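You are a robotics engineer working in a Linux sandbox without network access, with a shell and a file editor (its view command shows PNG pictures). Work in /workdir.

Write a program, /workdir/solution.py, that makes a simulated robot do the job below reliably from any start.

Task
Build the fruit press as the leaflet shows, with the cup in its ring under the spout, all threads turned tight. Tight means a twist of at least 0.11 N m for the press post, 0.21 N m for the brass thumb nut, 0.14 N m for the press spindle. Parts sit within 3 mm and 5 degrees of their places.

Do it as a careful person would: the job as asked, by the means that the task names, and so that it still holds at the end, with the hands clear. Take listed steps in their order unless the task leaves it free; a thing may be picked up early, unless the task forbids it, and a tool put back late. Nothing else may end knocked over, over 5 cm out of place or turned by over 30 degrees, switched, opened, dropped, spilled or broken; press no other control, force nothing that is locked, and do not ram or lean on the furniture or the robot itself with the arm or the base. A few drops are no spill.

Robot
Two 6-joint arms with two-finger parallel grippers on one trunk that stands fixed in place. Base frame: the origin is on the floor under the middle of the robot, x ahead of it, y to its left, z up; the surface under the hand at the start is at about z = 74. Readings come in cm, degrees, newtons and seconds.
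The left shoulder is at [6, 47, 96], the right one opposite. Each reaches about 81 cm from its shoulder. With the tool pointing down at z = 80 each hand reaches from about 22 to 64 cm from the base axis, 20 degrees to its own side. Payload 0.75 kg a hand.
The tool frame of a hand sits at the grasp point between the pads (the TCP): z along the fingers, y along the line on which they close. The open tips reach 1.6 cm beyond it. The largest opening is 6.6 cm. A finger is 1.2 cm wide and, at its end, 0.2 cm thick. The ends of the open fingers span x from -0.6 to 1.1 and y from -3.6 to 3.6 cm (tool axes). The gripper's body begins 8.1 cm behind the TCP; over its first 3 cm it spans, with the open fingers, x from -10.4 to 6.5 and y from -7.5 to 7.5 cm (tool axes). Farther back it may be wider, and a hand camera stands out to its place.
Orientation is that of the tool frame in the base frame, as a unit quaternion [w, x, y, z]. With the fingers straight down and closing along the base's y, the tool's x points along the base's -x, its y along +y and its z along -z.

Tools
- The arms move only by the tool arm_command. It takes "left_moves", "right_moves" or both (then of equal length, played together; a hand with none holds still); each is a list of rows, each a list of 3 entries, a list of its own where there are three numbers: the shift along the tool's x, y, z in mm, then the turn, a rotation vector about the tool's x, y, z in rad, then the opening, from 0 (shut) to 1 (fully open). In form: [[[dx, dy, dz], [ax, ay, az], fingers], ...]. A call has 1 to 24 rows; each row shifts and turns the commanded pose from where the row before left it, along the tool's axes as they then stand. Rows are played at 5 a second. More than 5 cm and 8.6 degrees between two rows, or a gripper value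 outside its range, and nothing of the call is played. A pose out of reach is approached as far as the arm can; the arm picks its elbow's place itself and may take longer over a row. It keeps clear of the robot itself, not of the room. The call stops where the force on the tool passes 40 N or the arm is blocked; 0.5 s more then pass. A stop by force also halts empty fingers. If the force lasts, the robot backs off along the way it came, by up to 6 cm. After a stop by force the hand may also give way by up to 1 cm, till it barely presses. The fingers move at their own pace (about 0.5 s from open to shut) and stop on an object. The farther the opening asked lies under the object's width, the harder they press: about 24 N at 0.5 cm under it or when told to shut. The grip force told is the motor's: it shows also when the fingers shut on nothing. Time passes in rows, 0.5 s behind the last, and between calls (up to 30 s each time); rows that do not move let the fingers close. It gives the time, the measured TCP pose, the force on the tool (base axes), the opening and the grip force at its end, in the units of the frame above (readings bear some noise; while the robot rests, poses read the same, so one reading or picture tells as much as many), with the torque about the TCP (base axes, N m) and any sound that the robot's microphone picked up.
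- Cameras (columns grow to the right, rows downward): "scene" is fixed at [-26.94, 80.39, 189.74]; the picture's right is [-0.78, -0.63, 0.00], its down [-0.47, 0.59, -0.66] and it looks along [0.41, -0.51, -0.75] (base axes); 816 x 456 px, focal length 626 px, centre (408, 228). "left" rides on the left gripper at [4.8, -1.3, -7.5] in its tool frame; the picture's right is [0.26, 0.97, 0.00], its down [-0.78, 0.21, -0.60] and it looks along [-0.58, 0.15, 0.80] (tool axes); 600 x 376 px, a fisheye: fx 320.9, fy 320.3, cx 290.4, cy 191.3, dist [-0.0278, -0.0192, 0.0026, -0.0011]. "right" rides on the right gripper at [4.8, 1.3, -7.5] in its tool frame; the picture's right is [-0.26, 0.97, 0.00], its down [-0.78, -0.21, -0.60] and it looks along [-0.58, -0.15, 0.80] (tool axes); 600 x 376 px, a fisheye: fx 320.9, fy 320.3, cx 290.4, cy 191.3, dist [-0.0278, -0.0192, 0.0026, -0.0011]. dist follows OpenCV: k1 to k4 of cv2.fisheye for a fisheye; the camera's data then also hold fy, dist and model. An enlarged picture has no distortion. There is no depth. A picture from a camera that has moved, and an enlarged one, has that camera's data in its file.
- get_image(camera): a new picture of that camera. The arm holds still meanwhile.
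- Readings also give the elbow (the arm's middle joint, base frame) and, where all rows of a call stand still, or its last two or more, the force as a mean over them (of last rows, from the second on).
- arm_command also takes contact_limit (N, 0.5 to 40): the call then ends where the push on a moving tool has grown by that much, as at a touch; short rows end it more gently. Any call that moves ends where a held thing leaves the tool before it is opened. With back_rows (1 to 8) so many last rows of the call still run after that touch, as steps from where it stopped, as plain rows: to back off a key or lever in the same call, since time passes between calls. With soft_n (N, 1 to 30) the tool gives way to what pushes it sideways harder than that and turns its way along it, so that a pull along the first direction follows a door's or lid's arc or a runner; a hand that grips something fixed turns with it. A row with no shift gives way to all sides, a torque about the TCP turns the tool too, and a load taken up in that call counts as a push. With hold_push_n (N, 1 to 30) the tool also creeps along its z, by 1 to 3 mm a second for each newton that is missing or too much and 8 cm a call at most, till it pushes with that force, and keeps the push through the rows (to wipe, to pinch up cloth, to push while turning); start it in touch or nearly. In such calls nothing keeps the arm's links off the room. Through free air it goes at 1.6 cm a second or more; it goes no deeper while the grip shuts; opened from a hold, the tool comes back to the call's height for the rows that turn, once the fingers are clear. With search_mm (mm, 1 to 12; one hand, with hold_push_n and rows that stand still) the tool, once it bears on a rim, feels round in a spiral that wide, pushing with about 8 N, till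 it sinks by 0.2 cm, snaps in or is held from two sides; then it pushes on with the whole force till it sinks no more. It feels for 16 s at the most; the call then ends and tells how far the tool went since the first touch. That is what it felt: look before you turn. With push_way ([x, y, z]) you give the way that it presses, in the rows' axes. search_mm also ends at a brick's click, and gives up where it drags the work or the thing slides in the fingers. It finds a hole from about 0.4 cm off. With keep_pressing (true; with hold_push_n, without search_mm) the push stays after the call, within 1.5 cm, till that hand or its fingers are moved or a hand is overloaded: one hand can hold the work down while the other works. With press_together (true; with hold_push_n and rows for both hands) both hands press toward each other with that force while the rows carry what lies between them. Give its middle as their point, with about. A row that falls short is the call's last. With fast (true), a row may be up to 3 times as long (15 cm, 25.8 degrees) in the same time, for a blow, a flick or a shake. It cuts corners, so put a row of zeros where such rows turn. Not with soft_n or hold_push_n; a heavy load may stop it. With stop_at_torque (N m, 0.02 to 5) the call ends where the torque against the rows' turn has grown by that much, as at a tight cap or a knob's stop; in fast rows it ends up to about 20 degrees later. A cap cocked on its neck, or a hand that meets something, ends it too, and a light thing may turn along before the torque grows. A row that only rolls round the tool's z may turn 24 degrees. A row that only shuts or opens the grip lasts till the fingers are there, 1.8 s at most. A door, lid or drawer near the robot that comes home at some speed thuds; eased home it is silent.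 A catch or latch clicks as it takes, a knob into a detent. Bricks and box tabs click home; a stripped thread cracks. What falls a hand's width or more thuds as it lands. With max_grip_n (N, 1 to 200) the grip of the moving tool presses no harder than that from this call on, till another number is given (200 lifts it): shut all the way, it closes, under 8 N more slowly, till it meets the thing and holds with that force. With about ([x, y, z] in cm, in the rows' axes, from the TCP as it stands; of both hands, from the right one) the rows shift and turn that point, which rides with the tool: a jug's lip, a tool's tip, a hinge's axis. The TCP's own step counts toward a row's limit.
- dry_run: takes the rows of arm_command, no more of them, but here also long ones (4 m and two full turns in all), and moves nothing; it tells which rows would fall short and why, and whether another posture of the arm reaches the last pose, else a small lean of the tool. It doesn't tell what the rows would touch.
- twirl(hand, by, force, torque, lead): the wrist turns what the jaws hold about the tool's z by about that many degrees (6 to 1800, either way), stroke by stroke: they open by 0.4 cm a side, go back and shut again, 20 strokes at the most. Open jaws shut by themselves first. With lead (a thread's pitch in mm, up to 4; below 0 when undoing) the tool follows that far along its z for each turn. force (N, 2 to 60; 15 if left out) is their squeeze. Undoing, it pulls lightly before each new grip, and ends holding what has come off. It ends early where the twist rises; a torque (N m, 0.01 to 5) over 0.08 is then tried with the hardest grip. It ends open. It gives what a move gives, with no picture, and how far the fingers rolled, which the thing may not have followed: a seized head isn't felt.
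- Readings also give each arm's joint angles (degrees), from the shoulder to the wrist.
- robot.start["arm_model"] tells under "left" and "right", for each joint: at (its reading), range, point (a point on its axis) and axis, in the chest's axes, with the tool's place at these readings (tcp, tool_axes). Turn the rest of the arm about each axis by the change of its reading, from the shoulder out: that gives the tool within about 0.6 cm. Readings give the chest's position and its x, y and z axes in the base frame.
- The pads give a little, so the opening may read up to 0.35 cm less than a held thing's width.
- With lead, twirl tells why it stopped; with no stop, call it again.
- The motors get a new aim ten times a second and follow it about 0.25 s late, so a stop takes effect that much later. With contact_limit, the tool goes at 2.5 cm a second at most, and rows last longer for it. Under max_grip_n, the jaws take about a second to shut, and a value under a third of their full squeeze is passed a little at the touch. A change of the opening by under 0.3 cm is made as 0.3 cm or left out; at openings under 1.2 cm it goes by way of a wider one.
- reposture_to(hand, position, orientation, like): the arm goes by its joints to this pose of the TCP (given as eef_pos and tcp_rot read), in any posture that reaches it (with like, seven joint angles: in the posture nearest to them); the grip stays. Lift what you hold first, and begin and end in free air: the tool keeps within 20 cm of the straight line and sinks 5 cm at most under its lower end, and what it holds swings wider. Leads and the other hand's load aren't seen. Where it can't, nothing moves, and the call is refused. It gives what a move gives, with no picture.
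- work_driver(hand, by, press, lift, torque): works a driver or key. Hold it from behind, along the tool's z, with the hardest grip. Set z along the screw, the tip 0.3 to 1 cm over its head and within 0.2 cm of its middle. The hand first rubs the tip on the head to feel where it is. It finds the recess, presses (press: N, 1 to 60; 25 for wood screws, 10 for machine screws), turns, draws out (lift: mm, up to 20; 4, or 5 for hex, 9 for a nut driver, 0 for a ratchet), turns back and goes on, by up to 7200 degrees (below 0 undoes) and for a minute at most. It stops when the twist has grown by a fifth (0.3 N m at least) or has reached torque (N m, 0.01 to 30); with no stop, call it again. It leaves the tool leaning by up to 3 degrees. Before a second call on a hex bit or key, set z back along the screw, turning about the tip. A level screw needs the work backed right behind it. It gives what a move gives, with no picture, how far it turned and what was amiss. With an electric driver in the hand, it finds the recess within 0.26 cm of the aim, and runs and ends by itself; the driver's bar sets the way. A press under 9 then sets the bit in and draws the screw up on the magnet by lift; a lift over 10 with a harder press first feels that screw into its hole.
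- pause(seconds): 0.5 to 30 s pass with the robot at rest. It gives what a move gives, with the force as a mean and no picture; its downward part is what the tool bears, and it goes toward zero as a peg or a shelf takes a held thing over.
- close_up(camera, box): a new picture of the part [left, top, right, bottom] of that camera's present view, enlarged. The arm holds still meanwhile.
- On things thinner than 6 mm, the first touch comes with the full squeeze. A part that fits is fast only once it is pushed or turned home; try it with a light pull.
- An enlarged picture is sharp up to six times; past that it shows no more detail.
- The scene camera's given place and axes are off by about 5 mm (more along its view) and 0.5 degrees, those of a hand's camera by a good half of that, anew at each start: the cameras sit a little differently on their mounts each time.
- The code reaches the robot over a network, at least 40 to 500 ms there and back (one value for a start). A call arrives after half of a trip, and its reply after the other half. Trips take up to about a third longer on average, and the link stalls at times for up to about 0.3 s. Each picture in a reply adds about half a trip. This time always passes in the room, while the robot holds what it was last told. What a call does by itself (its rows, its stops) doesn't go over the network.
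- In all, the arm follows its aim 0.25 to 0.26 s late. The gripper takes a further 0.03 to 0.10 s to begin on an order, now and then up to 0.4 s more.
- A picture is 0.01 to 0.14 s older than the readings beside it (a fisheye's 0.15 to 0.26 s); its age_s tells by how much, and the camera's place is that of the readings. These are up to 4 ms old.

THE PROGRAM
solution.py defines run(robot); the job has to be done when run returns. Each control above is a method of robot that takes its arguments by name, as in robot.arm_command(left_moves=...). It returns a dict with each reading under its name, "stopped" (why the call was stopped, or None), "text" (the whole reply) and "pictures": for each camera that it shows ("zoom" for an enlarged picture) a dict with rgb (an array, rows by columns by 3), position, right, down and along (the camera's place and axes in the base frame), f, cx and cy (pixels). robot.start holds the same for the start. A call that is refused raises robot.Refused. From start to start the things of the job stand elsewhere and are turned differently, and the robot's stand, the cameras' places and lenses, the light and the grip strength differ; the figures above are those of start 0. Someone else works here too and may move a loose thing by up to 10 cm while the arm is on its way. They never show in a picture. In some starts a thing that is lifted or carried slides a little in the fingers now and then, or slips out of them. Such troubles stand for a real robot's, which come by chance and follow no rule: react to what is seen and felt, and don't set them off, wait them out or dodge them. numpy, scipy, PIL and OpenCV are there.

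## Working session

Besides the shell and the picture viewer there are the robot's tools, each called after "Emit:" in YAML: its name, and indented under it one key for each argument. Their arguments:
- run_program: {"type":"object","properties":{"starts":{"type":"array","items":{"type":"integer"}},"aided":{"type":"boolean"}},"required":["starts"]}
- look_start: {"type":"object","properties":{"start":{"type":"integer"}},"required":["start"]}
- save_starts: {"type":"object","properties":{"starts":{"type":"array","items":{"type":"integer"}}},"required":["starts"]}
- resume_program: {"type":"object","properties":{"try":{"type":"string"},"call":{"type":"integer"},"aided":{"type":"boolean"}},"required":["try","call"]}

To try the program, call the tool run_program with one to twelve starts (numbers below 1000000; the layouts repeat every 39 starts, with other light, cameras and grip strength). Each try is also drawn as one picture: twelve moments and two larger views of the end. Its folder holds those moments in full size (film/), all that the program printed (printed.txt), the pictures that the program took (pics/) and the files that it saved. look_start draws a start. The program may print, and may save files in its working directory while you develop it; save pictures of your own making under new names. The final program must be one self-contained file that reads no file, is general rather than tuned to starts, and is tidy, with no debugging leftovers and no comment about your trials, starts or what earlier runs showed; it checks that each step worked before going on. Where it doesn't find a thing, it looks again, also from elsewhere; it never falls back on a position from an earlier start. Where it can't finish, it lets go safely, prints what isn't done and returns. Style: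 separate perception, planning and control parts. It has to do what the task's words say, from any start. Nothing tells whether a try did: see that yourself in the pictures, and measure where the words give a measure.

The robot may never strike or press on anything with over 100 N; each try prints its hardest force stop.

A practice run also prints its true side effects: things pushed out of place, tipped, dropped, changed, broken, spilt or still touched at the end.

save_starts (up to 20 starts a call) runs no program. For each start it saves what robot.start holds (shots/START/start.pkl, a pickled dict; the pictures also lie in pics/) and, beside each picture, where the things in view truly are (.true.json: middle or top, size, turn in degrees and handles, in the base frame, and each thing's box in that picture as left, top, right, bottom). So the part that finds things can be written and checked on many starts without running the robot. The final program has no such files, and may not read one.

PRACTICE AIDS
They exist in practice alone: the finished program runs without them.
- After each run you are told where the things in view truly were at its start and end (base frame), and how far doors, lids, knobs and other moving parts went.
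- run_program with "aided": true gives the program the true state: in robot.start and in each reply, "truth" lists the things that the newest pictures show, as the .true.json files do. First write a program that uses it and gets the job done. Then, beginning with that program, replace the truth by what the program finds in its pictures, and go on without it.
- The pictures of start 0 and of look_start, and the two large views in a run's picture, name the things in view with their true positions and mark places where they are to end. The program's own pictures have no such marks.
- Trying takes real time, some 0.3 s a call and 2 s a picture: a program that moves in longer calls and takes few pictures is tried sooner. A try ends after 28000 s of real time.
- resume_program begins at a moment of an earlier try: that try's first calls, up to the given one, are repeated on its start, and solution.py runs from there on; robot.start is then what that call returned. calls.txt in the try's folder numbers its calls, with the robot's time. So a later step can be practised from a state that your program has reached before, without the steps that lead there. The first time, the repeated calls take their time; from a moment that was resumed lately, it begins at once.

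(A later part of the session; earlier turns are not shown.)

```bash
cd /workdir; cat src/h_job.py; cat dev/e25.py; cat dev/elog.py dev/harness.py dev/use.sh
```

```text
# ======================================================================================================================
# The job
# ======================================================================================================================

class Lost(Stuck):
    """A part is not where it was thought to be."""

    def __init__(self, part, sign):
        super().__init__(f"the {part.name} has to be found again: {sign}")
        self.part = part


class Job:
    def __init__(self, robot):
        start = robot.start
        self.robot = robot
        self.calibration = Calibration({hand: inv(tool_reading(start, hand)) @ Picture(start["pictures"][hand]).stated for hand in SIDES})
        self.arms = {hand: Arm(robot, chain) for hand, chain in self.calibration.chains.items()}
        self.world = World(self.calibration)
        self.eyes = Eyes(robot, self.world, self.arms)

    def other(self, arm):
        return self.arms[other_hand(arm.hand)]

    def space(self, arm, opening=None, without=()):
        """The room that an arm has as things stand."""
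        other, load = self.other(arm), arm.load and placed(arm.load.in_tool, arm.load.shape.solids)
        solids = self.world.obstacles(without) + other.solids + other.load_solids
        return Space(arm.chain, solids, max(arm.width, arm.opening) if opening is None else opening, load)

    def go(self, arm, joints, margin=2.5):
        """Takes an arm to a posture on a free way."""
        other = self.other(arm)
        if np.abs(joints - arm.joints).max() < 0.01:
            return
        if not other.load and Space(arm.chain, other.solids).clearance(joints[None])[0] < 3:
            self.park(other)
        path = self.space(arm).route(arm.joints, joints, margin)
        if path is None and np.abs(joints - parking(arm.hand)).max() > 5:
            self.park(other)
            path = self.space(arm).route(arm.joints, joints, margin)
        if path is None:
            raise Stuck(f"no free way for the {arm.hand} arm")
        if not arm.follow(path, 0.8 if arm.load else 1.0):
            raise Stuck(f"the {arm.hand} arm was stopped on its way")

    def park(self, arm):
        if np.abs(arm.joints - parking(arm.hand)).max() > 5:
            self.go(arm, parking(arm.hand))
        if not arm.in_step:
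            arm.get_in_step()

    def wake(self):
        """Brings both hands over the bench; one that starts by the wall or beyond it first climbs clear of it."""
        self.eyes.overview(self.robot.start)
        for arm in self.arms.values():
            aside = arm.tool[1, 3] - self.world.press[1, 3]
            if aside > 45:
                if aside < 72 and arm.tool[2, 3] < WALL_TOP - 2:
                    arm.follow(np.linspace(arm.joints, arm.joints + [20, 0, 0, 0, 0, 0], 9), 0.5)
                arm.follow(way_up(arm.chain, arm.joints, WALL_TOP + 9), 0.5)
                arm.follow(np.linspace(arm.joints, np.where([1, 0, 0, 0, 0, 1], parking(arm.hand), arm.joints), 30))
            arm.follow(np.linspace(arm.joints, parking(arm.hand), 30))
            arm.get_in_step()

    def calibrate(self, arm):
        """Looks at the press from postures that differ as much as they can."""
        hand, calibration = arm.hand, self.calibration
        tried = [arm.joints]
        while len(tried) < 15:
            count = sum(sighting.hand == hand for sighting in calibration.sightings)
            if count >= 7:
                return
            margin = 5.0 if count < 2 else 3.0
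            postures, far = viewpoints(self.space(arm), moved(calibration.press, (-2, 0, 5)), (26, 32, 40), margin)
            novelty = norm((postures[:, None] - tried) * [2, 1.5, 1, 0.7, 1, 0.5], axis=2).min(1)
            downward = -arm.chain.tool(postures)[:, 2, 2]
            merit = np.minimum(novelty, 40 + 30 * count) - far - 0.12 * np.abs(postures - arm.joints).max(1)
            tried.append(postures[(merit + 100 * downward / (1 + count)).argmax()])
            self.go(arm, tried[-1], margin)
            self.eyes.sight_press(hand)
        raise Stuck(f"the {hand} camera does not find the press")

    def look_at(self, arm, target, distances, avoid=()):
        """Moves a camera to look down at a point, if it can from a place that differs from those to avoid."""
        postures, far = viewpoints(self.space(arm), target, distances)
        if len(postures):
            tools = arm.chain.tool(postures)
            merit = -150 * tools[:, 2, 2] - far - 0.15 * np.abs(postures - arm.joints).max(1)
            for place in avoid:
                merit -= 6 * (15 - norm((tools @ arm.chain.mount)[:, :3, 3] - place, axis=1)).clip(0)
            self.go(arm, postures[merit.argmax()])
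        return len(postures) > 0

    def survey(self):
        """Calibrates both arms and finds all parts."""
        pictures = []
        for arm in self.arms.values():
            self.calibrate(arm)
            for x, y in ((-12, 10), (14, 12), (14, 38), (-8, 46), (-6, 28)):
                if self.look_at(arm, moved(self.world.press, (x, y * SIDES[arm.hand], 2)), (40, 46)):
                    pictures.append(self.eyes.scan(arm.hand))
            self.park(arm)
        for part in self.world.loose:
            self.eyes.search(part, pictures)
        self.world.unknown = []
        self.pictures = pictures

    def close_on(self, arm, part, frame, grip):
        """From a little way back, shuts the fingers on a part that has some pose."""
        goal = frame @ grip.tool
        arm.line(goal @ shift(z=-1.8), 0.5)
        arm.approach(goal, -1.2 * goal[:3, 2], [(PAD_MIDDLE, 0, 1.0)], 0.18, 3)
        if arm.stopped:
            raise Lost(part, "the fingers were stopped short of it")
        error = to_twist(inv(goal) @ arm.tool)
        arm.open_to(0)
        note("closed", part.name, width=arm.width, wanted=grip.width, error=error * [1, 1, 1, 57, 57, 57], grip=self.robot.last[arm.hand + "_gripper_force"])
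        if not -0.45 < arm.width - grip.width < 0.25:
            raise Lost(part, "the fingers missed it")
        arm.load, part.grip_width = part, grip.width
        part.in_tool = inv(grip.tool @ from_twist(error * [1, 0, 1, 0, 1, 0]))
        part.pose = part.rack = None

    def pick_up(self, parts, target):
        _, hand, part, (variant, grip) = plan = plan_pick(self.world, parts, target)
        note("pick", part.name, hand, cost=plan.cost, width=grip.width, at=moved(grip.tool, (PAD_MIDDLE, 0, 1)), tilt=180 - lean_of(part.pose @ variant @ grip.tool))
        arm, planned = self.arms[hand], part.pose
        arm.opening = opening_for(grip.width, TAKING_GAP)
        self.go(arm, arm.chain.joints_for(planned @ variant @ grip.tool @ shift(z=-5)))
        if not self.eyes.locate(hand, part):
            raise Lost(part, "it is no longer where it was")
        self.close_on(arm, part, part.pose @ variant, grip)
        arm.line(pose(LIFT * UP) @ arm.tool, 0.3)
        return arm

    def hand_over(self, giver, target):
        """Passes a load to the other hand."""
        taker, part, world = self.other(giver), giver.load, self.world
        costs = putting_costs(taker.chain, world.obstacles(), part.shape, part.shape.grips, in_world(target, world.press)).min((1, 2))
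        met = meeting(giver.chain, taker.chain, Grip(inv(part.in_tool), part.grip_width, 0), part.shape, costs, world.obstacles())
        if not met:
            raise Stuck(f"the {part.name} cannot be handed over")
        _, posture, grip = met
        note("hand over", part.name, cost=met[0], at=moved(grip.tool, (PAD_MIDDLE, 0, 1)))
        self.go(giver, posture)
        self.eyes.measure_load(giver, [self.eyes.photograph(giver.hand, moved(giver.load_pose, part.shape.corners))])
        taker.opening = opening_for(grip.width, TAKING_GAP)
        self.go(taker, taker.chain.joints_for(giver.load_pose @ grip.tool @ shift(z=-5)))
        part.pose = giver.load_pose
        if not self.eyes.locate(taker.hand, part):
            raise Stuck(f"the {part.name} is not seen in the {giver.hand} hand")
        self.close_on(taker, part, part.pose, grip)
        self.let_go(giver, part)
        self.park(giver)
        return taker

    def let_go(self, arm, part):
        arm.open_to(opening_for(part.grip_width, RELEASE_GAP))
        arm.load = None
        arm.withdraw(2, 0.25)
        arm.withdraw(3, 0.5)

    def choose_seat(self, arm, target):
        """The seat at which a hand can best let go of its load, turning the load's frame to suit; or None."""
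        part, world = arm.load, self.world
        costs = putting_costs(arm.chain, world.obstacles(), part.shape, [Grip(inv(part.in_tool), part.grip_width, 0)], in_world(target, world.press))[0]
        seat, way = np.unravel_index(costs.argmin(), costs.shape)
        note("seat", target.name, cost=costs.min(), seat=seat)
        if costs.min() > 7:
            return None
        part.in_tool = part.in_tool @ inv(part.shape.symmetries[way])
        return target.seats[seat]

    def attend(self, arm, joints, frame, shape):
        """Before a hand goes to a posture, brings the other one's camera to watch a part that will then have a pose."""
        other, world = self.other(arm), self.world
        coming = arm.chain.solids(joints, arm.width)
        points = moved(frame, shape.corners + (shape.middle - shape.corners) * [0, 0, 0.1])
        space = Space(other.chain, world.obstacles() + arm.solids + arm.load_solids + coming + placed(frame, shape.solids))
        eye = arm.chain.camera(joints)[:3, 3]
        posture = side_view(space, other.joints, np.vstack([points, *[points[points[:, 2] < points[:, 2].mean()]] * 2]), world.part_solids() + coming, eye)
        if posture is not None:
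            self.go(other, posture)

    def look_at_seat(self, hands, shape, *frames):
        points = np.vstack([moved(frame, shape.corners) for frame in frames])
        return [self.eyes.at_press(hand, points) for hand in hands]

    def aim(self, arm, target, seat):
        """Brings a load to hover by its seat and measures from two sides how it hangs there."""
        part, press = arm.load, self.world.press
        hover = press @ pose(target.hover + UP * max(0, target.mouth - seat[2, 3])) @ seat
        posture = arm.chain.joints_for(hover @ inv(part.in_tool))
        self.attend(arm, posture, hover, part.shape)
        self.go(arm, posture)
        if not self.eyes.measure_load(arm, self.look_at_seat(SIDES, part.shape, arm.load_pose, press @ seat)):
            raise Stuck(f"the {part.name} is not seen in the hand")

    def put_in(self, arm, target, seat):
        """Feeds a load into its seat. Tells whether it went in; if not, it is drawn out again."""
        part = arm.load
        self.aim(arm, target, seat)

        def tool_at(height):
            return self.world.press @ shift(z=height - seat[2, 3]) @ seat @ inv(part.in_tool)

        def height():
            return (inv(self.world.press) @ arm.load_pose)[2, 3]

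        if height() > target.mouth + 2:
            arm.line(tool_at(target.mouth + 0.8), 0.3)
        foot = moved(part.in_tool, part.shape.corners[part.shape.corners[:, 2] < 0.5])
        arm.approach(tool_at(target.mouth + 0.05), 0.8 * UP, foot, target.play)
        entered = max(target.mouth - 0.3, (target.mouth + seat[2, 3]) / 2)
        for goal in (target.mouth - 0.75, seat[2, 3] - 0.25, seat[2, 3] - 0.7):
            if goal > target.mouth - 0.7:
                continue
            arm.line(tool_at(goal) @ arm.bias, 0.22, free=False)
            note("pushed", goal=goal - seat[2, 3], at=to_twist(inv(self.world.press @ seat) @ arm.load_pose) * [1, 1, 1, 57, 57, 57], force=arm.force)
            if height() > entered or (height() < seat[2, 3] + 0.15 and not target.thread):
                break
        if height() > min(seat[2, 3] + 0.3, entered):
            arm.line(tool_at(target.mouth + target.hover[2]), 0.25, free=False)
            return False
        arm.relax()
        self.world.build_in(part, seat if target.thread else target.seats[0])
        self.let_go(arm, part)
        return True

    def inspect(self, arm, part, doubt):
        """Measures a part that this hand has let go of in the press. Gives its twist from where it was thought to be."""
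        self.attend(arm, arm.joints, part.pose, part.shape)
        pictures = self.look_at_seat(SIDES, part.shape, part.pose)
        self.world.put(self.world.base, self.world.press)
        seen = self.eyes.measure(part, pictures, part.pose, doubt)
        if seen is None:
            raise Stuck(f"the {part.name} is not seen in its place")
        off = to_twist(inv(part.pose) @ seen)
        self.world.build_in(part, inv(self.world.press) @ seen)
        note("placed", part.name, off=off * [1, 1, 1, 57, 57, 57], at=part.seat[:3, 3], yaw=yaw_of(part.seat))
        return off

    def find(self, part):
        """Looks for a part from several places: first about where it was last known, then all over the bench."""
        world, pictures, eyes = self.world, [], []
        part = part.rack or part
        near = moved(part.pose, part.shape.middle)
        arm = min(self.arms.values(), key=lambda arm: norm(arm.tool[:3, 3] - near))
        world.unknown = [tube(17, (0, 14), frame=standing(*near[:2], TABLE))]
        world.put(part, None)
        for attempt in range(3):
            if self.look_at(arm, np.r_[near[:2], TABLE + 2], (36, 42), eyes):
                pictures.append(self.eyes.scan(arm.hand))
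                eyes.append(pictures[-1].camera[:3, 3])
            if attempt and self.eyes.search(part, pictures, near):
                world.unknown = []
                return
        raise Stuck(f"the {part.name} is not found")

    def recover(self, trouble):
        """Gets the arms free and the picture of the bench right again."""
        print(f"Trying again, since {trouble}.")
        for arm in self.arms.values():
            if not arm.in_step:
                arm.get_in_step()
            if not arm.load and not arm.opening:
                arm.open_to(min(FULL_OPENING, arm.width + 1))
                arm.withdraw(6, 0.4)
        if isinstance(trouble, Lost):
            self.find(trouble.part)

    def fit_part(self, parts, target):
        for attempt in range(4):
            try:
                return self._fit_part(parts, target)
            except Lost as trouble:
                self.recover(trouble)

    def _fit_part(self, parts, target):
        arm = self.pick_up(parts, target)
        seat, part = self.choose_seat(arm, target), arm.load
        if seat is None:
            arm = self.hand_over(arm, target)
            seat = self.choose_seat(arm, target)
        for attempt in range(4):
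            if (self.slide_in if target.hover[0] else self.put_in)(arm, target, seat):
                self.inspect(arm, part, spread([0.1, 0.1, 0.3], [2, 2, 2]))
                return part
        raise Stuck("does not go in")

    def screw_home(self, part, target):
        """Turns a post or a nut, which sits on its thread, down till it is tight."""
        thread, world = target.thread, self.world
        top = world.press @ target.seats[0]
        home = top @ shift(z=-thread.turns * thread.pitch)
        sweeps = [plan_sweep(arm.chain, world.obstacles([part]), [top, home], thread.hold) for arm in self.arms.values()]
        sweep = max(sweep for sweep in sweeps if sweep)
        arm, span = self.arms[sweep.hand], np.ptp(sweep.bearings)
        note("sweep", sweep.hand, tilt=sweep.tilt, span=span)
        other = self.other(arm)
        if Space(arm.chain, other.solids).clearance(arm.chain.joints_for(sweep.tools(top, sweep.bearings))).min() < 3:
            self.park(other)
        arm.opening = opening_for(thread.hold.width, SWEEP_GAP)
        first = sweep.tools(top, sweep.bearings[0])
        self.go(arm, arm.chain.joints_for(first @ shift(z=-2)))
        arm.line(first, 0.4)
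        for turned in np.arange(0, 360 * thread.turns + 30, span):
            frames = top @ shift(z=-thread.pitch * ((turned + sweep.bearings[0] - sweep.bearings) / 360).clip(0, thread.turns))
            arm.opening = 0
            arm.trace(sweep.tools(frames, sweep.bearings)[1:], 1.3, free=False)
            note("stroke", turned=turned, width=arm.width, twist=-arm.torque @ arm.tool[:3, 2], off=to_twist(inv(sweep.tools(frames[-1], sweep.bearings[-1])) @ arm.tool)[:3], true=tr(self.robot, 'press post' if part.shape is POST else 'brass thumb nut'))
            arm.opening = opening_for(thread.hold.width, SWEEP_GAP)
            arm.trace(sweep.tools(frames[-1], sweep.bearings[::-1]), 1.3)
        arm.opening = 0
        for bearing in sweep.bearings[1:11]:
            arm.trace(sweep.tools(home, [bearing]), 0.5, free=False)
            note("proof", twist=-arm.torque @ arm.tool[:3, 2], trail=(arm._command - arm.joints)[5])
        part.grip_width = thread.hold.width
        world.build_in(part, inv(world.press) @ home)
        self.let_go(arm, part)
        self.inspect(arm, part, spread([0.03, 0.03, 0.3], [0.2, 0.2, 2]))


    def slide_in(self, arm, target, seat):
        """Sets a load down short of its seat and slides it there. Tells whether it got there."""
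        part, press = arm.load, self.world.press
        self.aim(arm, target, seat)
        goal, back = press @ shift(z=-0.1) @ seat @ inv(part.in_tool), press[:3, :3] @ (target.hover * [1, 1, 0])
        arm.line(pose(back) @ goal, 0.25, free=False)
        arm.line(pose(back / 3) @ goal, 0.25, free=False)
        off = arm.approach(goal, back / 3, [part.in_tool[:3, 3]], target.play, way=UP)
        note("slid", at=to_twist(inv(self.world.press @ seat) @ arm.load_pose) * [1, 1, 1, 57, 57, 57], force=arm.force)
        arm.relax()
        self.world.build_in(part, seat)
        self.let_go(arm, part)
        return off < 2 * target.play
def crank_test(job,limit):
    W=job.world; part=W.spindle; top=part.pose[:3,3].copy(); home=np.r_[top[:2],74+16.8]
    crank=max(c for c in [plan_crank(a.chain,W.obstacles([part]),top,home) for a in job.arms.values()] if c)
    arm=job.arms[crank.hand]; note('crank',crank)
    start=(crank.first-yaw_of(part.pose)-Crank.LEAD)%180; foot=top.copy(); arm.opening=0
    job.go(arm,arm.chain.joints_for(Crank.HOP@crank.tools(foot,start)))
    for stroke in range(40):
        first=crank.tools(foot,start)
        arm.line(Crank.HOP@first,0.5); arm.line(first,0.4)
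        a=start; stuck=False
        while a<Crank.SPAN:
            b=min(Crank.SPAN,a+(8 if stuck else 30)); T=crank.tools(foot,np.linspace(a,b,4)[1:]); a=b
            arm.trace(T,0.35,free=False)
            way=(crank.tools(foot,a+1)-T[-1])[:3,3]; way/=norm(way); d=(T[-1]@shift(.3,0,1)-arm.tool@shift(.3,0,1))[:3,3]
            note('push',stroke,a=int(a),lag=d@way,up=-d[2],F=-arm.force@way,force=arm.force,torque=arm.torque,dq=arm.chain.joints_for(T[-1])-arm.joints)
            stuck=stuck or d@way>0.9
            if stuck and (-arm.force@way>limit or arm.stopped or d@way>4): break
        here=moved(arm.tool,(.3,0,.6)); az=math.degrees(math.atan2(*(here-foot)[1::-1]))
        if stuck and not arm.stopped: arm.trace(crank.tools(foot,[crank.first-az-8]),0.35,free=False)
        if not arm.in_step: arm.get_in_step()
        arm.line(Crank.HOP@arm.tool,0.4)
        if stroke<3 or stroke%3==2 or stuck:
            W.build_in(part,inv(W.press)@standing(*foot,az-25)); job.inspect(arm,part,spread([.05,.05,.4],[.7,.7,10])); foot=np.r_[top[:2],part.pose[2,3]]
            note('bar',stroke,a=(crank.first-yaw_of(part.pose))%180,finger=(crank.first-az)%360,z=foot[2]-74)
        if stuck and a<Crank.SPAN: break
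        start=0
    arm.open_to(2); job.park(arm)
def run(robot):
    robot=NOTE['robot']=Logged(robot); job=Job(robot); job.wake(); W=job.world
    for a in job.arms.values(): job.calibrate(a); job.park(a)
    put_truth(W,true_things(robot.start)); W.put(W.spindle,W.post_rack.pose@SPINDLE_SEAT@turn('z',90)); W.unknown=[]
    pics=[]; a=job.arms['right']
    for k in range(2):
        job.look_at(a,W.spindle.pose[:3,3]+[0,0,5],(26,32),[p.camera[:3,3] for p in pics]); pics.append(job.eyes.scan('right'))
    job.eyes.search(W.spindle,pics,W.spindle.pose[:3,3])
    try:
        job.fit_part([W.ram],RAM_TARGET); save_state(job,'ram')
        for h in SIDES:
            t=post_target(h); p=job.fit_part([p for p in W.posts if p.rack is W.post_rack],t); job.screw_home(p,t); save_state(job,'post')
        job.fit_part([W.yoke],YOKE_TARGET); save_state(job,'yoke')
        for h in SIDES:
            t=nut_target(h); p=job.fit_part([p for p in W.nuts if p.rack is W.post_rack],t); job.screw_home(p,t); save_state(job,'nut')
        job.fit_part([W.spindle],SPINDLE_TARGET); save_state(job,'spindleon')
        crank_test(job,35 if abs(W.press[0,3]-46)<1 else 14); save_state(job,'spindle')
    except Stuck as e:
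        print('STUCK',e); save_state(job,'stuck')
    if not any(a.load for a in job.arms.values()):
        job.fit_part([W.cup],CUP_TARGET); save_state(job,'cup')
        for a in job.arms.values(): job.park(a)
def tr(robot,name):
    o=[o for o in true_things(robot.last) if o['name']==name]
    return (o[0]['centre'],o[0]['yaw'],o[0]['tilt']) if o else None
def log(arm,tag,name='press post'):
    r=arm.robot; print(r.n,tag,tr(r,name),'F',arm.force.round(0),'T',arm.torque,'trail',arm._command-arm.joints,'w',arm.width,r.last.get(arm.hand+'_gripper_force'),'z %.2f yaw %.1f'%(arm.tool[2,3],yaw_of(arm.tool)))
def resume(robot,path):
    path=glob.glob('/workdir/runs/'+path.replace('/','*/state/')+'*')[0]
    robot=NOTE['robot']=Logged(robot,int(os.path.basename(path).split('_')[0])); return robot,load_state(path,robot)
_resume=resume
def resume(robot,path):
    robot,job=_resume(robot,path)
    for a in job.arms.values(): a.__dict__.setdefault('sent_opening',a.opening)
    job.world.__dict__.setdefault('unknown',[]); return robot,job
"""dev: logging proxy. exec'd after the src modules."""
import pickle,time,os,glob,json
class Logged:
    def __init__(s,robot,base=0):
        s.__dict__.update(_r=robot,calls=[],start=robot.start,Refused=robot.Refused,base=base,t=robot.start.get('t',0),last=robot.start)
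    def __getattr__(s,name):
        if name.startswith('_'): raise AttributeError(name)
        f=getattr(s._r,name)
        def call(**kw):
            r=f(**kw); e={k:v for k,v in r.items() if k!='pictures'}
            e['pictures']={c:{**p,'rgb':cv2.imencode('.png',p['rgb'],[cv2.IMWRITE_PNG_COMPRESSION,1])[1]} for c,p in (r.get('pictures') or {}).items()}
            s.calls.append(name); s.t=r.get('t',s.t); s.last=r
            with open('calls.pkl','ab') as o: pickle.dump((name,kw,e),o)
            if r.get('stopped'): print('   STOP',s.n,r['stopped'])
            if r.get('sound'): print('   SOUND',s.n,r['sound'])
            return r
        return call
    @property
    def n(s): return s.base+len(s.calls)
def read_calls(folder):
    out=[]
    with open(folder+'/calls.pkl','rb') as f:
        while True:
            try: out.append(pickle.load(f))
            except EOFError: return out
def unpack(e): return {**e,'pictures':{c:{**p,'rgb':cv2.imdecode(p['rgb'],1)} for c,p in e['pictures'].items()}}
NOTE={'robot':None,'k':0,'save':True,'all':False}
def note(*words,show=None,quiet=False,**values):
    r=NOTE['robot']; f=lambda v:('%.2f'%v if isinstance(v,float) else str(v.round(2) if isinstance(v,np.ndarray) else v))
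    line=f"[{r.n if r else ''}] "+' '.join(map(str,words))+' '+' '.join(k+'='+f(v) for k,v in values.items())
    if show is not None and NOTE['save']:
        NOTE['k']+=1; os.makedirs('show',exist_ok=True); pic=show[0]; im=pic.rgb.copy()
        for shape,frame in zip(show[1::2],show[2::2]):
            P=shape.outline(moved(inv(frame),pic.camera[:3,3]))[0]; P=P[pic.shows(frame,P,shape.solids)]
            for u in pic.pixels(moved(inv(pic.camera)@frame,P)): cv2.circle(im,tuple(np.round(u*16).astype(int).tolist()),14,(0,255,255),-1,cv2.LINE_AA,4)
        cv2.drawContours(im,cv2.findContours(pic.covered,cv2.RETR_EXTERNAL,cv2.CHAIN_APPROX_SIMPLE)[0],-1,(255,0,255),1)
        cv2.imwrite('show/%04d_%s.jpg'%(r.n if r else NOTE['k'],'_'.join(map(str,words)).replace(' ','')),im[...,::-1],[cv2.IMWRITE_JPEG_QUALITY,88])
    if NOTE['save']:
        with open('notes.txt','a') as o: o.write(line+'\n')
    if NOTE['all']: print(line)
def save_state(job,name):
    r=job.robot
    class P(pickle.Pickler):
        def persistent_id(s,o):
            if o is r: return 'robot'
            if isinstance(o,Zoom): return 'zoom'
            for k,v in globals().items():
                if isinstance(v,Shape) and v is o: return k
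        def reducer_override(s,o):
            if type(o).__name__ in ('Job','Arm','World','Eyes','Part','Calibration','Chain'): return (dict,(),None,None,iter({**o.__dict__,'__cls':type(o).__name__}.items()))
            if isinstance(o,Picture): return (type(None),())
            if isinstance(o,tuple) and hasattr(o,'_fields'): return (dict,([('__nt',type(o).__name__),('v',list(o))],))
            return NotImplemented
    os.makedirs('state',exist_ok=True)
    with open(f'state/{r.n}_{name}.pkl','wb') as f: P(f).dump(job)
def load_state(path,robot):
    class U(pickle.Unpickler):
        def persistent_load(s,k): return robot if k=='robot' else Zoom(pickle.load(open('/workdir/shots/0/start.pkl','rb'))['pictures']['left']) if k=='zoom' else globals()[k]
    memo={}
    def fix(o):
        if id(o) in memo: return memo[id(o)]
        if isinstance(o,dict) and '__cls' in o:
            n=memo[id(o)]=object.__new__(globals()[o['__cls']]); n.__dict__.update({k:fix(v) for k,v in o.items() if k!='__cls'}); return n
        if isinstance(o,dict) and '__nt' in o: return globals()[o['__nt']](*map(fix,o['v']))
        if isinstance(o,dict): n=memo[id(o)]={}; n.update({k:fix(v) for k,v in o.items()}); return n
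        if isinstance(o,list): n=memo[id(o)]=[]; n.extend(map(fix,o)); return n
        return o
    root=U(open(path,'rb')).load(); return fix(root)
def true_things(reply):
    t=reply['truth']; t=t.get('scene',t) if isinstance(t,dict) else t
    return t['things'] if isinstance(t,dict) else t
def put_truth(W,things):
    by={}
    for o in things: by.setdefault(o['name'],[]).append(o)
    for name,p in (('basket hoop',W.hoop),('pressing ram',W.ram),('press yoke',W.yoke),('enamel juice cup',W.cup)):
        if name in by: o=by[name][0]; W.put(p,standing(*o['centre'][:2],74,o['yaw']+(0 if name!='basket hoop' else 0)))
    if len(by.get('oak stave',[]))==10: W.put(W.stave_rack,standing(*np.mean([o['centre'] for o in by['oak stave']],0)[:2],74,by['oak stave'][0]['yaw']))
    if 'press post' in by: o=by['press post'][0]; W.put(W.post_rack,standing(*o['centre'][:2],74,o['yaw'])@shift(10.5))
#!/bin/bash
# dev solution.py = src + harness + given experiment files
cd /workdir; cat src/*.py dev/harness.py "$@" > solution.py; echo "np.set_printoptions(suppress=True,linewidth=200,precision=2)" >> solution.py; python dev/lint.py solution.py
```

```bash
cd /workdir; cat src/d_vision.py
```

```text
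# ======================================================================================================================
# Perception: from pictures to poses
# ======================================================================================================================

Fit = namedtuple("Fit", "pose information support seen")


class Picture:
    """A pinhole picture, the pose of its camera, and what is known to stand in the way."""

    def __init__(self, data):
        self.rgb = data["rgb"]
        self.stated = pose(data["position"], squared_up(np.stack([data["right"], data["down"], data["along"]], 1)))
        self.camera = self.stated
        self.focal, self.centre = data["f"], np.array([data["cx"], data["cy"]]) - 0.5
        self.size = np.array(self.rgb.shape[1::-1])
        self.covered = np.zeros(self.rgb.shape[:2], np.uint8)
        self.hiders = []
        self.light = cv2.GaussianBlur((self.rgb / np.float32(128)) ** np.float32(2.2), (0, 0), 0.8)

    def pixels(self, points):
        """Where points that are given in the camera's frame lie in the picture."""
        return points[..., :2] / points[..., 2:].clip(0.3) * self.focal + self.centre

    def cover(self, corners, margin):
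        """Marks the hull of some points, given in the camera's frame, as hiding what lies behind it."""
        hull = cv2.convexHull(self.pixels(corners).clip(-2e4, 2e4).astype(np.int32))
        cv2.fillConvexPoly(self.covered, hull, 1)
        cv2.polylines(self.covered, [hull], True, 1, 2 * max(1, round(margin)))

    def shows(self, frame, points, solids=()):
        """Which points of a part with this pose and these solids can be seen."""
        local = moved(inv(self.camera) @ frame, points)
        pixels = self.pixels(local)
        shown = (local[:, 2] > 1) & (pixels > 4).all(1) & (pixels < self.size - 5).all(1)
        shown[shown] = self.covered[pixels[shown, 1].astype(int), pixels[shown, 0].astype(int)] == 0
        obstacles = placed(frame, solids) + self.hiders
        if obstacles and shown.any():
            shown[shown] = ~Solids(obstacles).hide(self.camera[:3, 3], moved(frame, points[shown]))
        return shown

    def colours(self):
        """How well each pixel passes for each colour that the parts have, from 0 to 255."""
        rgb = cv2.GaussianBlur(self.rgb, (0, 0), 1.0).astype(np.float32) + 4
        ratios = np.log(rgb[..., :2] / rgb[..., 1:])
        grey = (np.abs(ratios).max(2) < 0.2) & (rgb[..., 1] > 70) & (self.covered == 0)
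        bench = np.median(rgb[grey], 0) if grey.sum() > 500 else np.full(3, 130.0)
        red, green, blue = np.moveaxis(np.log(rgb / bench), 2, 0)

        def above(value, low, high):
            return ((value - low) / (high - low)).clip(0, 1).astype(np.float32)

        warm, reddish = above(red - blue, 0.2, 0.4), above(red - 3 * green + 2 * blue, 0.1, 0.4)
        bright = above(np.maximum(red, green), -0.65, -0.4)
        shares = {"red": warm * reddish, "wood": warm * (1 - reddish), "plain": 1 - warm, "light": bright,
                  "dark": (1 - warm) * (1 - bright), "paper": above(red - blue, 0.04, 0.1) * above(blue, -0.6, -0.4)}
        return {name: (255 * share).astype(np.uint8) for name, share in shares.items()}

    def profiles(self, pixels, normals, signs, steps):
        """Along the normal of each pixel: how steeply the light changes, and the contrast where that peaks."""
        profile = 0
        for aside in (-1.5, 0, 1.5):
            at = (pixels + aside * normals[:, ::-1] * [1, -1])[:, None] + normals[:, None] * steps[:, None]
            profile = profile + cv2.remap(self.light, at.astype(np.float32), None, cv2.INTER_LINEAR,
                                          borderMode=cv2.BORDER_REPLICATE) / 3
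        slope = np.gradient(profile, steps[1] - steps[0], axis=1)
        strength = np.where(signs[:, None] * slope[..., 0] < 0, 0, norm(slope, axis=2))
        peak = np.zeros(strength.shape, bool)
        peak[:, 1:-1] = (strength[:, 1:-1] >= strength[:, 2:]) & (strength[:, 1:-1] >= strength[:, :-2])
        return strength, peak * strength / np.sqrt(profile.mean(2) + 0.02) * 64

    def edges_across(self, pixels, normals, signs, reach):
        """For each pixel the offset along its normal to the likeliest edge within reach, and that edge's contrast."""
        steps = np.arange(-reach - 0.5, reach + 0.51, 0.5)
        strength, contrast = self.profiles(pixels, normals, signs, steps)
        best = (np.sqrt(contrast) * np.exp(-0.8 * (steps / reach) ** 2)).argmax(1).clip(1, len(steps) - 2)
        before, at, after = (strength[np.arange(len(pixels)), best + k] for k in (-1, 0, 1))
        offsets = steps[best] + (0.25 * (before - after) / np.minimum(before - 2 * at + after, -1e-6)).clip(-0.5, 0.5)
        return offsets, contrast[np.arange(len(pixels)), best]


def sureness(contrast):
    return ((contrast - 2) / 6).clip(0, 1)


def projected(pictures, shape, frame):
    """The visible edges of a posed shape: for each picture their pixels, normals and signs, and for all of them
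    how they move along their normals with a twist of the shape."""
    outlines, rates = [], [np.zeros((0, 6))]
    for picture in pictures:
        view = inv(picture.camera) @ frame
        points, ways, signs = shape.outline(inv(view)[:3, 3])
        shown = picture.shows(frame, points, shape.solids)
        if shown.any():
            points, local = points[shown], moved(view, points[shown])
            pixels = picture.pixels(local)
            along = picture.pixels(local + 0.01 * ways[shown] @ view[:3, :3].T) - pixels
            normals = along[:, ::-1] * [1, -1] / (norm(along, axis=1, keepdims=True) + 1e-12)
            pull = np.c_[normals, -(normals * local[:, :2]).sum(1) / local[:, 2]] * picture.focal / local[:, 2:] @ view[:3, :3]
            outlines.append((picture, pixels, normals, signs[shown]))
            rates.append(np.c_[pull, np.cross(points, pull)])
    return outlines, np.vstack(rates)


def likely_twists(pictures, shape, guess, doubt, count):
    """Draws twists of a guessed pose from their covariance and breeds those that put most edges on the pictures'."""
    outlines, rates = projected(pictures, shape, guess)
    if len(rates) < 8:
        return [np.zeros(6)]
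    scatter = math.sqrt(np.einsum("ni,ij,nj->n", rates, doubt, rates).mean())
    reach, random = int(min(150, 4 * scatter + 6)), np.random.default_rng(0)
    merit = np.vstack([np.sqrt(sureness(picture.profiles(*outline, np.arange(-reach, reach + 1.0))[1]))
                       for picture, *outline in outlines]).astype(np.float32)
    chosen = random.permutation(len(rates))[:220]
    rates, merit = rates[chosen], merit[chosen]
    prior, metric = inv(doubt), rates.T @ rates / len(rates)
    twists = np.vstack([np.zeros(6), 1.3 * random.multivariate_normal(np.zeros(6), doubt, 3000)])
    for blur in np.geomspace(max(2.0, scatter / 3.5), 1.5, 4):
        soft = np.max([np.roll(merit, k, 1) * (1 - (k / (1.8 * blur)) ** 2) for k in range(-int(1.8 * blur), int(1.8 * blur) + 1)], 0)
        soft -= 0.7 * soft.mean(1, keepdims=True)
        columns = (twists @ rates.T + reach + 0.5).astype(int).clip(0, 2 * reach)
        scores = soft[np.arange(len(rates)), columns].mean(1) - np.einsum("ni,ij,nj->n", twists, prior, twists) / 250
        best = twists[np.argsort(-scores)[:60]]
        steps = random.multivariate_normal(np.zeros(6), inv(4 * prior + 10 * metric / blur ** 2), (24, len(best)))
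        twists = np.vstack([best, *(best + steps)])
    distinct = [best[0]]
    for twist in best:
        if len(distinct) < count and all((twist - other) @ metric @ (twist - other) > 6 for other in distinct):
            distinct.append(twist)
    return distinct


def refine(pictures, shape, guess, prior, frame):
    """Moves a shape from a pose that is nearly right till its edges lie on the pictures'."""
    for reach in (6, 4.5, 3.5, 2.5, 2):
        outlines, rates = projected(pictures, shape, frame)
        if not outlines:
            return Fit(frame, np.zeros((6, 6)), 0.0, 0)
        offsets, contrast = np.hstack([picture.edges_across(*outline, reach) for picture, *outline in outlines])
        twist, known = np.zeros(6), to_twist(inv(guess) @ frame)
        for width in (0.7, 0.45, 0.3):
            trust = sureness(contrast) / (1 + ((offsets - rates @ twist) / (width * reach)) ** 2) ** 2 / (0.45 * reach) ** 2
            information = rates.T @ (rates * trust[:, None])
            twist = np.linalg.solve(information + prior, rates.T @ (trust * offsets) - prior @ known)
        frame = frame @ from_twist(twist)
    agreeing = np.sqrt(sureness(contrast)) * np.exp(-0.5 * ((offsets - rates @ twist) / 0.8) ** 2)
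    return Fit(frame, information, agreeing.mean(), len(offsets))


def fit_shape(pictures, shape, guess, doubt):
    """The pose in which a shape agrees best with some pictures, given a guess and the covariance of its twist."""
    prior = inv(doubt)

    def merit(fit):
        twist = to_twist(inv(guess) @ fit.pose)
        return fit.support - twist @ prior @ twist / 250

    fits = []
    for twist in likely_twists(pictures, shape, guess, doubt, 3):
        if not fits or max(fit.support for fit in fits) < 0.8:
            fits.append(refine(pictures, shape, guess, prior, guess @ from_twist(twist)))
    return max(fits, key=merit)


def colour_support(pictures, shape, frame):
    """The share of a posed shape's visible spots that have their colour."""
    points, shares = np.array([point for _, point in shape.spots]), []
    for picture in pictures:
        pixels = picture.pixels(moved(inv(picture.camera) @ frame, points)).round().astype(int)
        shares += [picture.colours[colour][y, x] / 255 for (colour, _), (x, y), shown
                   in zip(shape.spots, pixels, picture.shows(frame, points)) if shown]
    return np.mean(shares) if shares else 0.0


def likely_places(picture, shape, area, yaws=None, level=TABLE, cell=0.3, count=4):
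    """Poses at which an upright shape may stand in the area (middle, half sizes), judged by key edges and colours.

    The picture is laid flat at each height that matters, so that moving the shape only shifts its pattern."""
    keys = shape.edges[shape.edges[:, 7] > 0]
    keys = keys[np.linspace(0, len(keys) - 1, min(len(keys), 110)).astype(int)]
    spots = np.array([point for _, point in shape.spots])
    border = int(norm(np.vstack([keys[:, :2], spots[:, :2]]), axis=1).max() / cell) + 2
    middle, half = np.asarray(area[0][:2]), (np.ones(2) * area[1] / cell).astype(int)
    x, y = np.meshgrid(*(middle[i] + cell * np.arange(-half[i] - border, half[i] + border + 1) for i in (0, 1)))
    soft = cv2.GaussianBlur(picture.rgb, (0, 0), max(0.5, 0.45 * cell * picture.focal / norm(picture.camera[:3, 3] - [*middle, level])))
    layers = {}

    def layer(z):
        if z not in layers:
            at = picture.pixels(moved(inv(picture.camera), np.stack([x, y, 0 * x + level + z], -1))).astype(np.float32)
            hidden = cv2.dilate(cv2.remap(picture.covered, at, None, cv2.INTER_NEAREST, borderValue=1), np.ones((3, 3)))
            flat = cv2.remap(soft, at, None, cv2.INTER_LINEAR).astype(np.float32)
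            slopes = cv2.Sobel(flat, -1, 1, 0) / 8, cv2.Sobel(flat, -1, 0, 1) / 8
            across = [np.abs(slopes[1] * math.cos(a) - slopes[0] * math.sin(a)).max(2) for a in np.arange(8) * np.pi / 8]
            maps = {k: cv2.GaussianBlur((across[k] - across[k - 4]) / (across[k] + across[k - 4] + 4), (0, 0), 0.6)
                    for k in range(8)}
            maps.update({name: cv2.remap(picture.colours[name], at, None, cv2.INTER_LINEAR) / np.float32(255) - 0.7
                         for name in {name for name, _ in shape.spots}})
            layers[z] = {name: np.where(hidden, np.float32(0), values) for name, values in maps.items()}
        return layers[z]

    yaws = (np.arange(0, shape.period, 4.0) if shape.period else [0.0]) if yaws is None else yaws
    scores = np.zeros((len(yaws), 2 * half[1] + 1, 2 * half[0] + 1), np.float32)
    for score, yaw in zip(scores, yaws):
        ways = np.round((np.degrees(np.arctan2(keys[:, 4], keys[:, 3])) + yaw) / 22.5).astype(int) % 8
        for points, names in ((keys[:, :3], ways), (spots, [name for name, _ in shape.spots])):
            total = np.zeros_like(score)
            for (u, v), z, name in zip(np.round(moved(turn("z", yaw), points)[:, :2] / cell).astype(int) + border,
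                                       np.round(points[:, 2] * 2) / 2, names):
                total += layer(z)[name][v:v + score.shape[0], u:u + score.shape[1]]
            score += total / len(points)
    best, turned, places = scores.max(0), scores.argmax(0), []
    for _ in range(count):
        v, u = np.unravel_index(best.argmax(), best.shape)
        if best[v, u] > 0:
            places.append((best[v, u], standing(*(middle + cell * ([u, v] - half)), level, yaws[turned[v, u]])))
        cv2.circle(best, (int(u), int(v)), int(1.5 / cell), -1.0, -1)
    return places


def fisheye_slopes(lens, pixels):
    """The directions, as slopes against the camera's axis, in which pixels of a hand's camera look."""
    plain = (pixels - [lens["cx"], lens["cy"]]) / [lens["f"], lens["fy"]]
    bent = angle = norm(plain, axis=-1, keepdims=True) + 1e-9
    for _ in range(6):
        angle = bent / np.polyval([*lens["dist"][::-1], 1], angle ** 2)
    return plain / bent * np.tan(angle)


class Zoom:
    """Chooses the box of a hand's camera whose enlargement, the square round its corners, holds a given field."""

    def __init__(self, lens):
        height, width = lens["rgb"].shape[:2]
        columns = [span for span in itertools.combinations(range(0, width + 1, 20), 2) if span[1] - span[0] >= 80]
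        rows = [span for span in itertools.combinations(range(0, height + 1, 25), 2) if span[1] - span[0] >= 50]
        self.boxes = np.array([(left, top, right, bottom) for left, right in columns for top, bottom in rows])
        slopes = fisheye_slopes(lens, self.boxes[:, [[0, 1], [2, 1], [0, 3], [2, 3]]])
        self.middles, self.halves = (slopes.min(1) + slopes.max(1)) / 2, np.ptp(slopes, axis=1).max(1) / 2

    def box_for(self, points, margin):
        slopes = (points[:, :2] / points[:, 2:].clip(0.3)).clip(-2, 2)
        needed = np.maximum(self.middles - slopes.min(0), slopes.max(0) - self.middles).max(1) + margin
        return self.boxes[(self.halves + 8 * (needed - self.halves).clip(0)).argmin()].tolist()


Sighting = namedtuple("Sighting", "hand joints press whitening")


class Calibration:
    """Where the press stands, and by how much both arms are off their drawing.

    All of it is solved together from the poses in which the hands' cameras have seen the press."""

    DOUBT = np.r_[12, 12, 0.03, 2, np.tile([1.2, 0.6, 0.6, 3.5, 2, 3.5, 0.3, 0.3, 0.6, 0.005, 0.005, 0.005,
                                            0.25, 0.3, 0.2, 0.005, 0.005, 0.002], 2)]
    OWN = {"left": slice(4, 22), "right": slice(22, 40)}
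    SLACK = spread(0.05, 0.1)

    def __init__(self, mounts):
        self.chains, self.sightings = {hand: Chain(hand, mount) for hand, mount in mounts.items()}, []
        self.expected = np.r_[48, 5, TABLE, np.zeros(37)]
        self.values, self.covariance = self.expected.copy(), np.diag(self.DOUBT ** 2)

    @property
    def press(self):
        return standing(*self.values[:4])

    def expect(self, place, within):
        self.values[:2] = self.expected[:2] = place
        self.covariance[[0, 1], [0, 1]] = within ** 2

    def _misses(self, hand, joints, seen):
        """How far off the press is expected from where a camera sees it, and how that changes with each value."""
        chain, own = Chain(hand, self.chains[hand].stated_mount), self.OWN[hand]

        def miss(values):
            return to_twist(inv(chain.adjust(values[own]).camera(joints) @ seen) @ standing(*values[:4]))

        at, steps = miss(self.values), np.diag(1e-4 * self.DOUBT)
        rates = np.zeros(at.shape + self.values.shape)
        for k in np.r_[0:4, own]:
            rates[..., k] = (miss(self.values + steps[k]) - at) / steps[k, k]
        return at, rates

    def doubt(self, hand, joints):
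        """The covariance of the press's pose, as a hand's camera will see it at these joint readings."""
        seen = inv(self.chains[hand].camera(joints)) @ self.press
        rates, carry = self._misses(hand, joints, seen)[1], adjoint(inv(seen))
        return rates @ self.covariance @ rates.T + carry @ self.SLACK @ carry.T

    def add(self, hand, joints, seen, information):
        """Takes in a sighting, in place of those from much the same posture."""
        carry = adjoint(inv(seen))
        noise = inv(information / 4 + inv(spread(10, 30))) + carry @ self.SLACK @ carry.T
        self.sightings = [s for s in self.sightings if s.hand != hand or np.abs(s.joints - joints).max() > 3]
        self.sightings.append(Sighting(hand, joints, seen, np.linalg.cholesky(inv(noise)).T))
        groups = [(hand, *(np.array([s[k] for s in self.sightings if s.hand == hand]) for k in (1, 2, 3)))
                  for hand in sorted({s.hand for s in self.sightings})]
        for softness in (np.inf, 8.0, 4.0):
            misses = [(whitening, *self._misses(hand, joints, seen)) for hand, joints, seen, whitening in groups]
            at = np.vstack([np.einsum("nij,nj->ni", whitening, miss) for whitening, miss, _ in misses])
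            rates = np.vstack([whitening @ rates for whitening, _, rates in misses])
            trust = 1 / (1 + (at ** 2).sum(1) / softness ** 2)
            self.covariance = inv(np.einsum("n,nij,nik->jk", trust, rates, rates) + np.diag(self.DOUBT ** -2.0))
            self.values = self.values - self.covariance @ (np.einsum("n,nij,ni->j", trust, rates, at)
                                                           + (self.values - self.expected) / self.DOUBT ** 2)
        for hand, chain in self.chains.items():
            chain.adjust(self.values[self.OWN[hand]])
```

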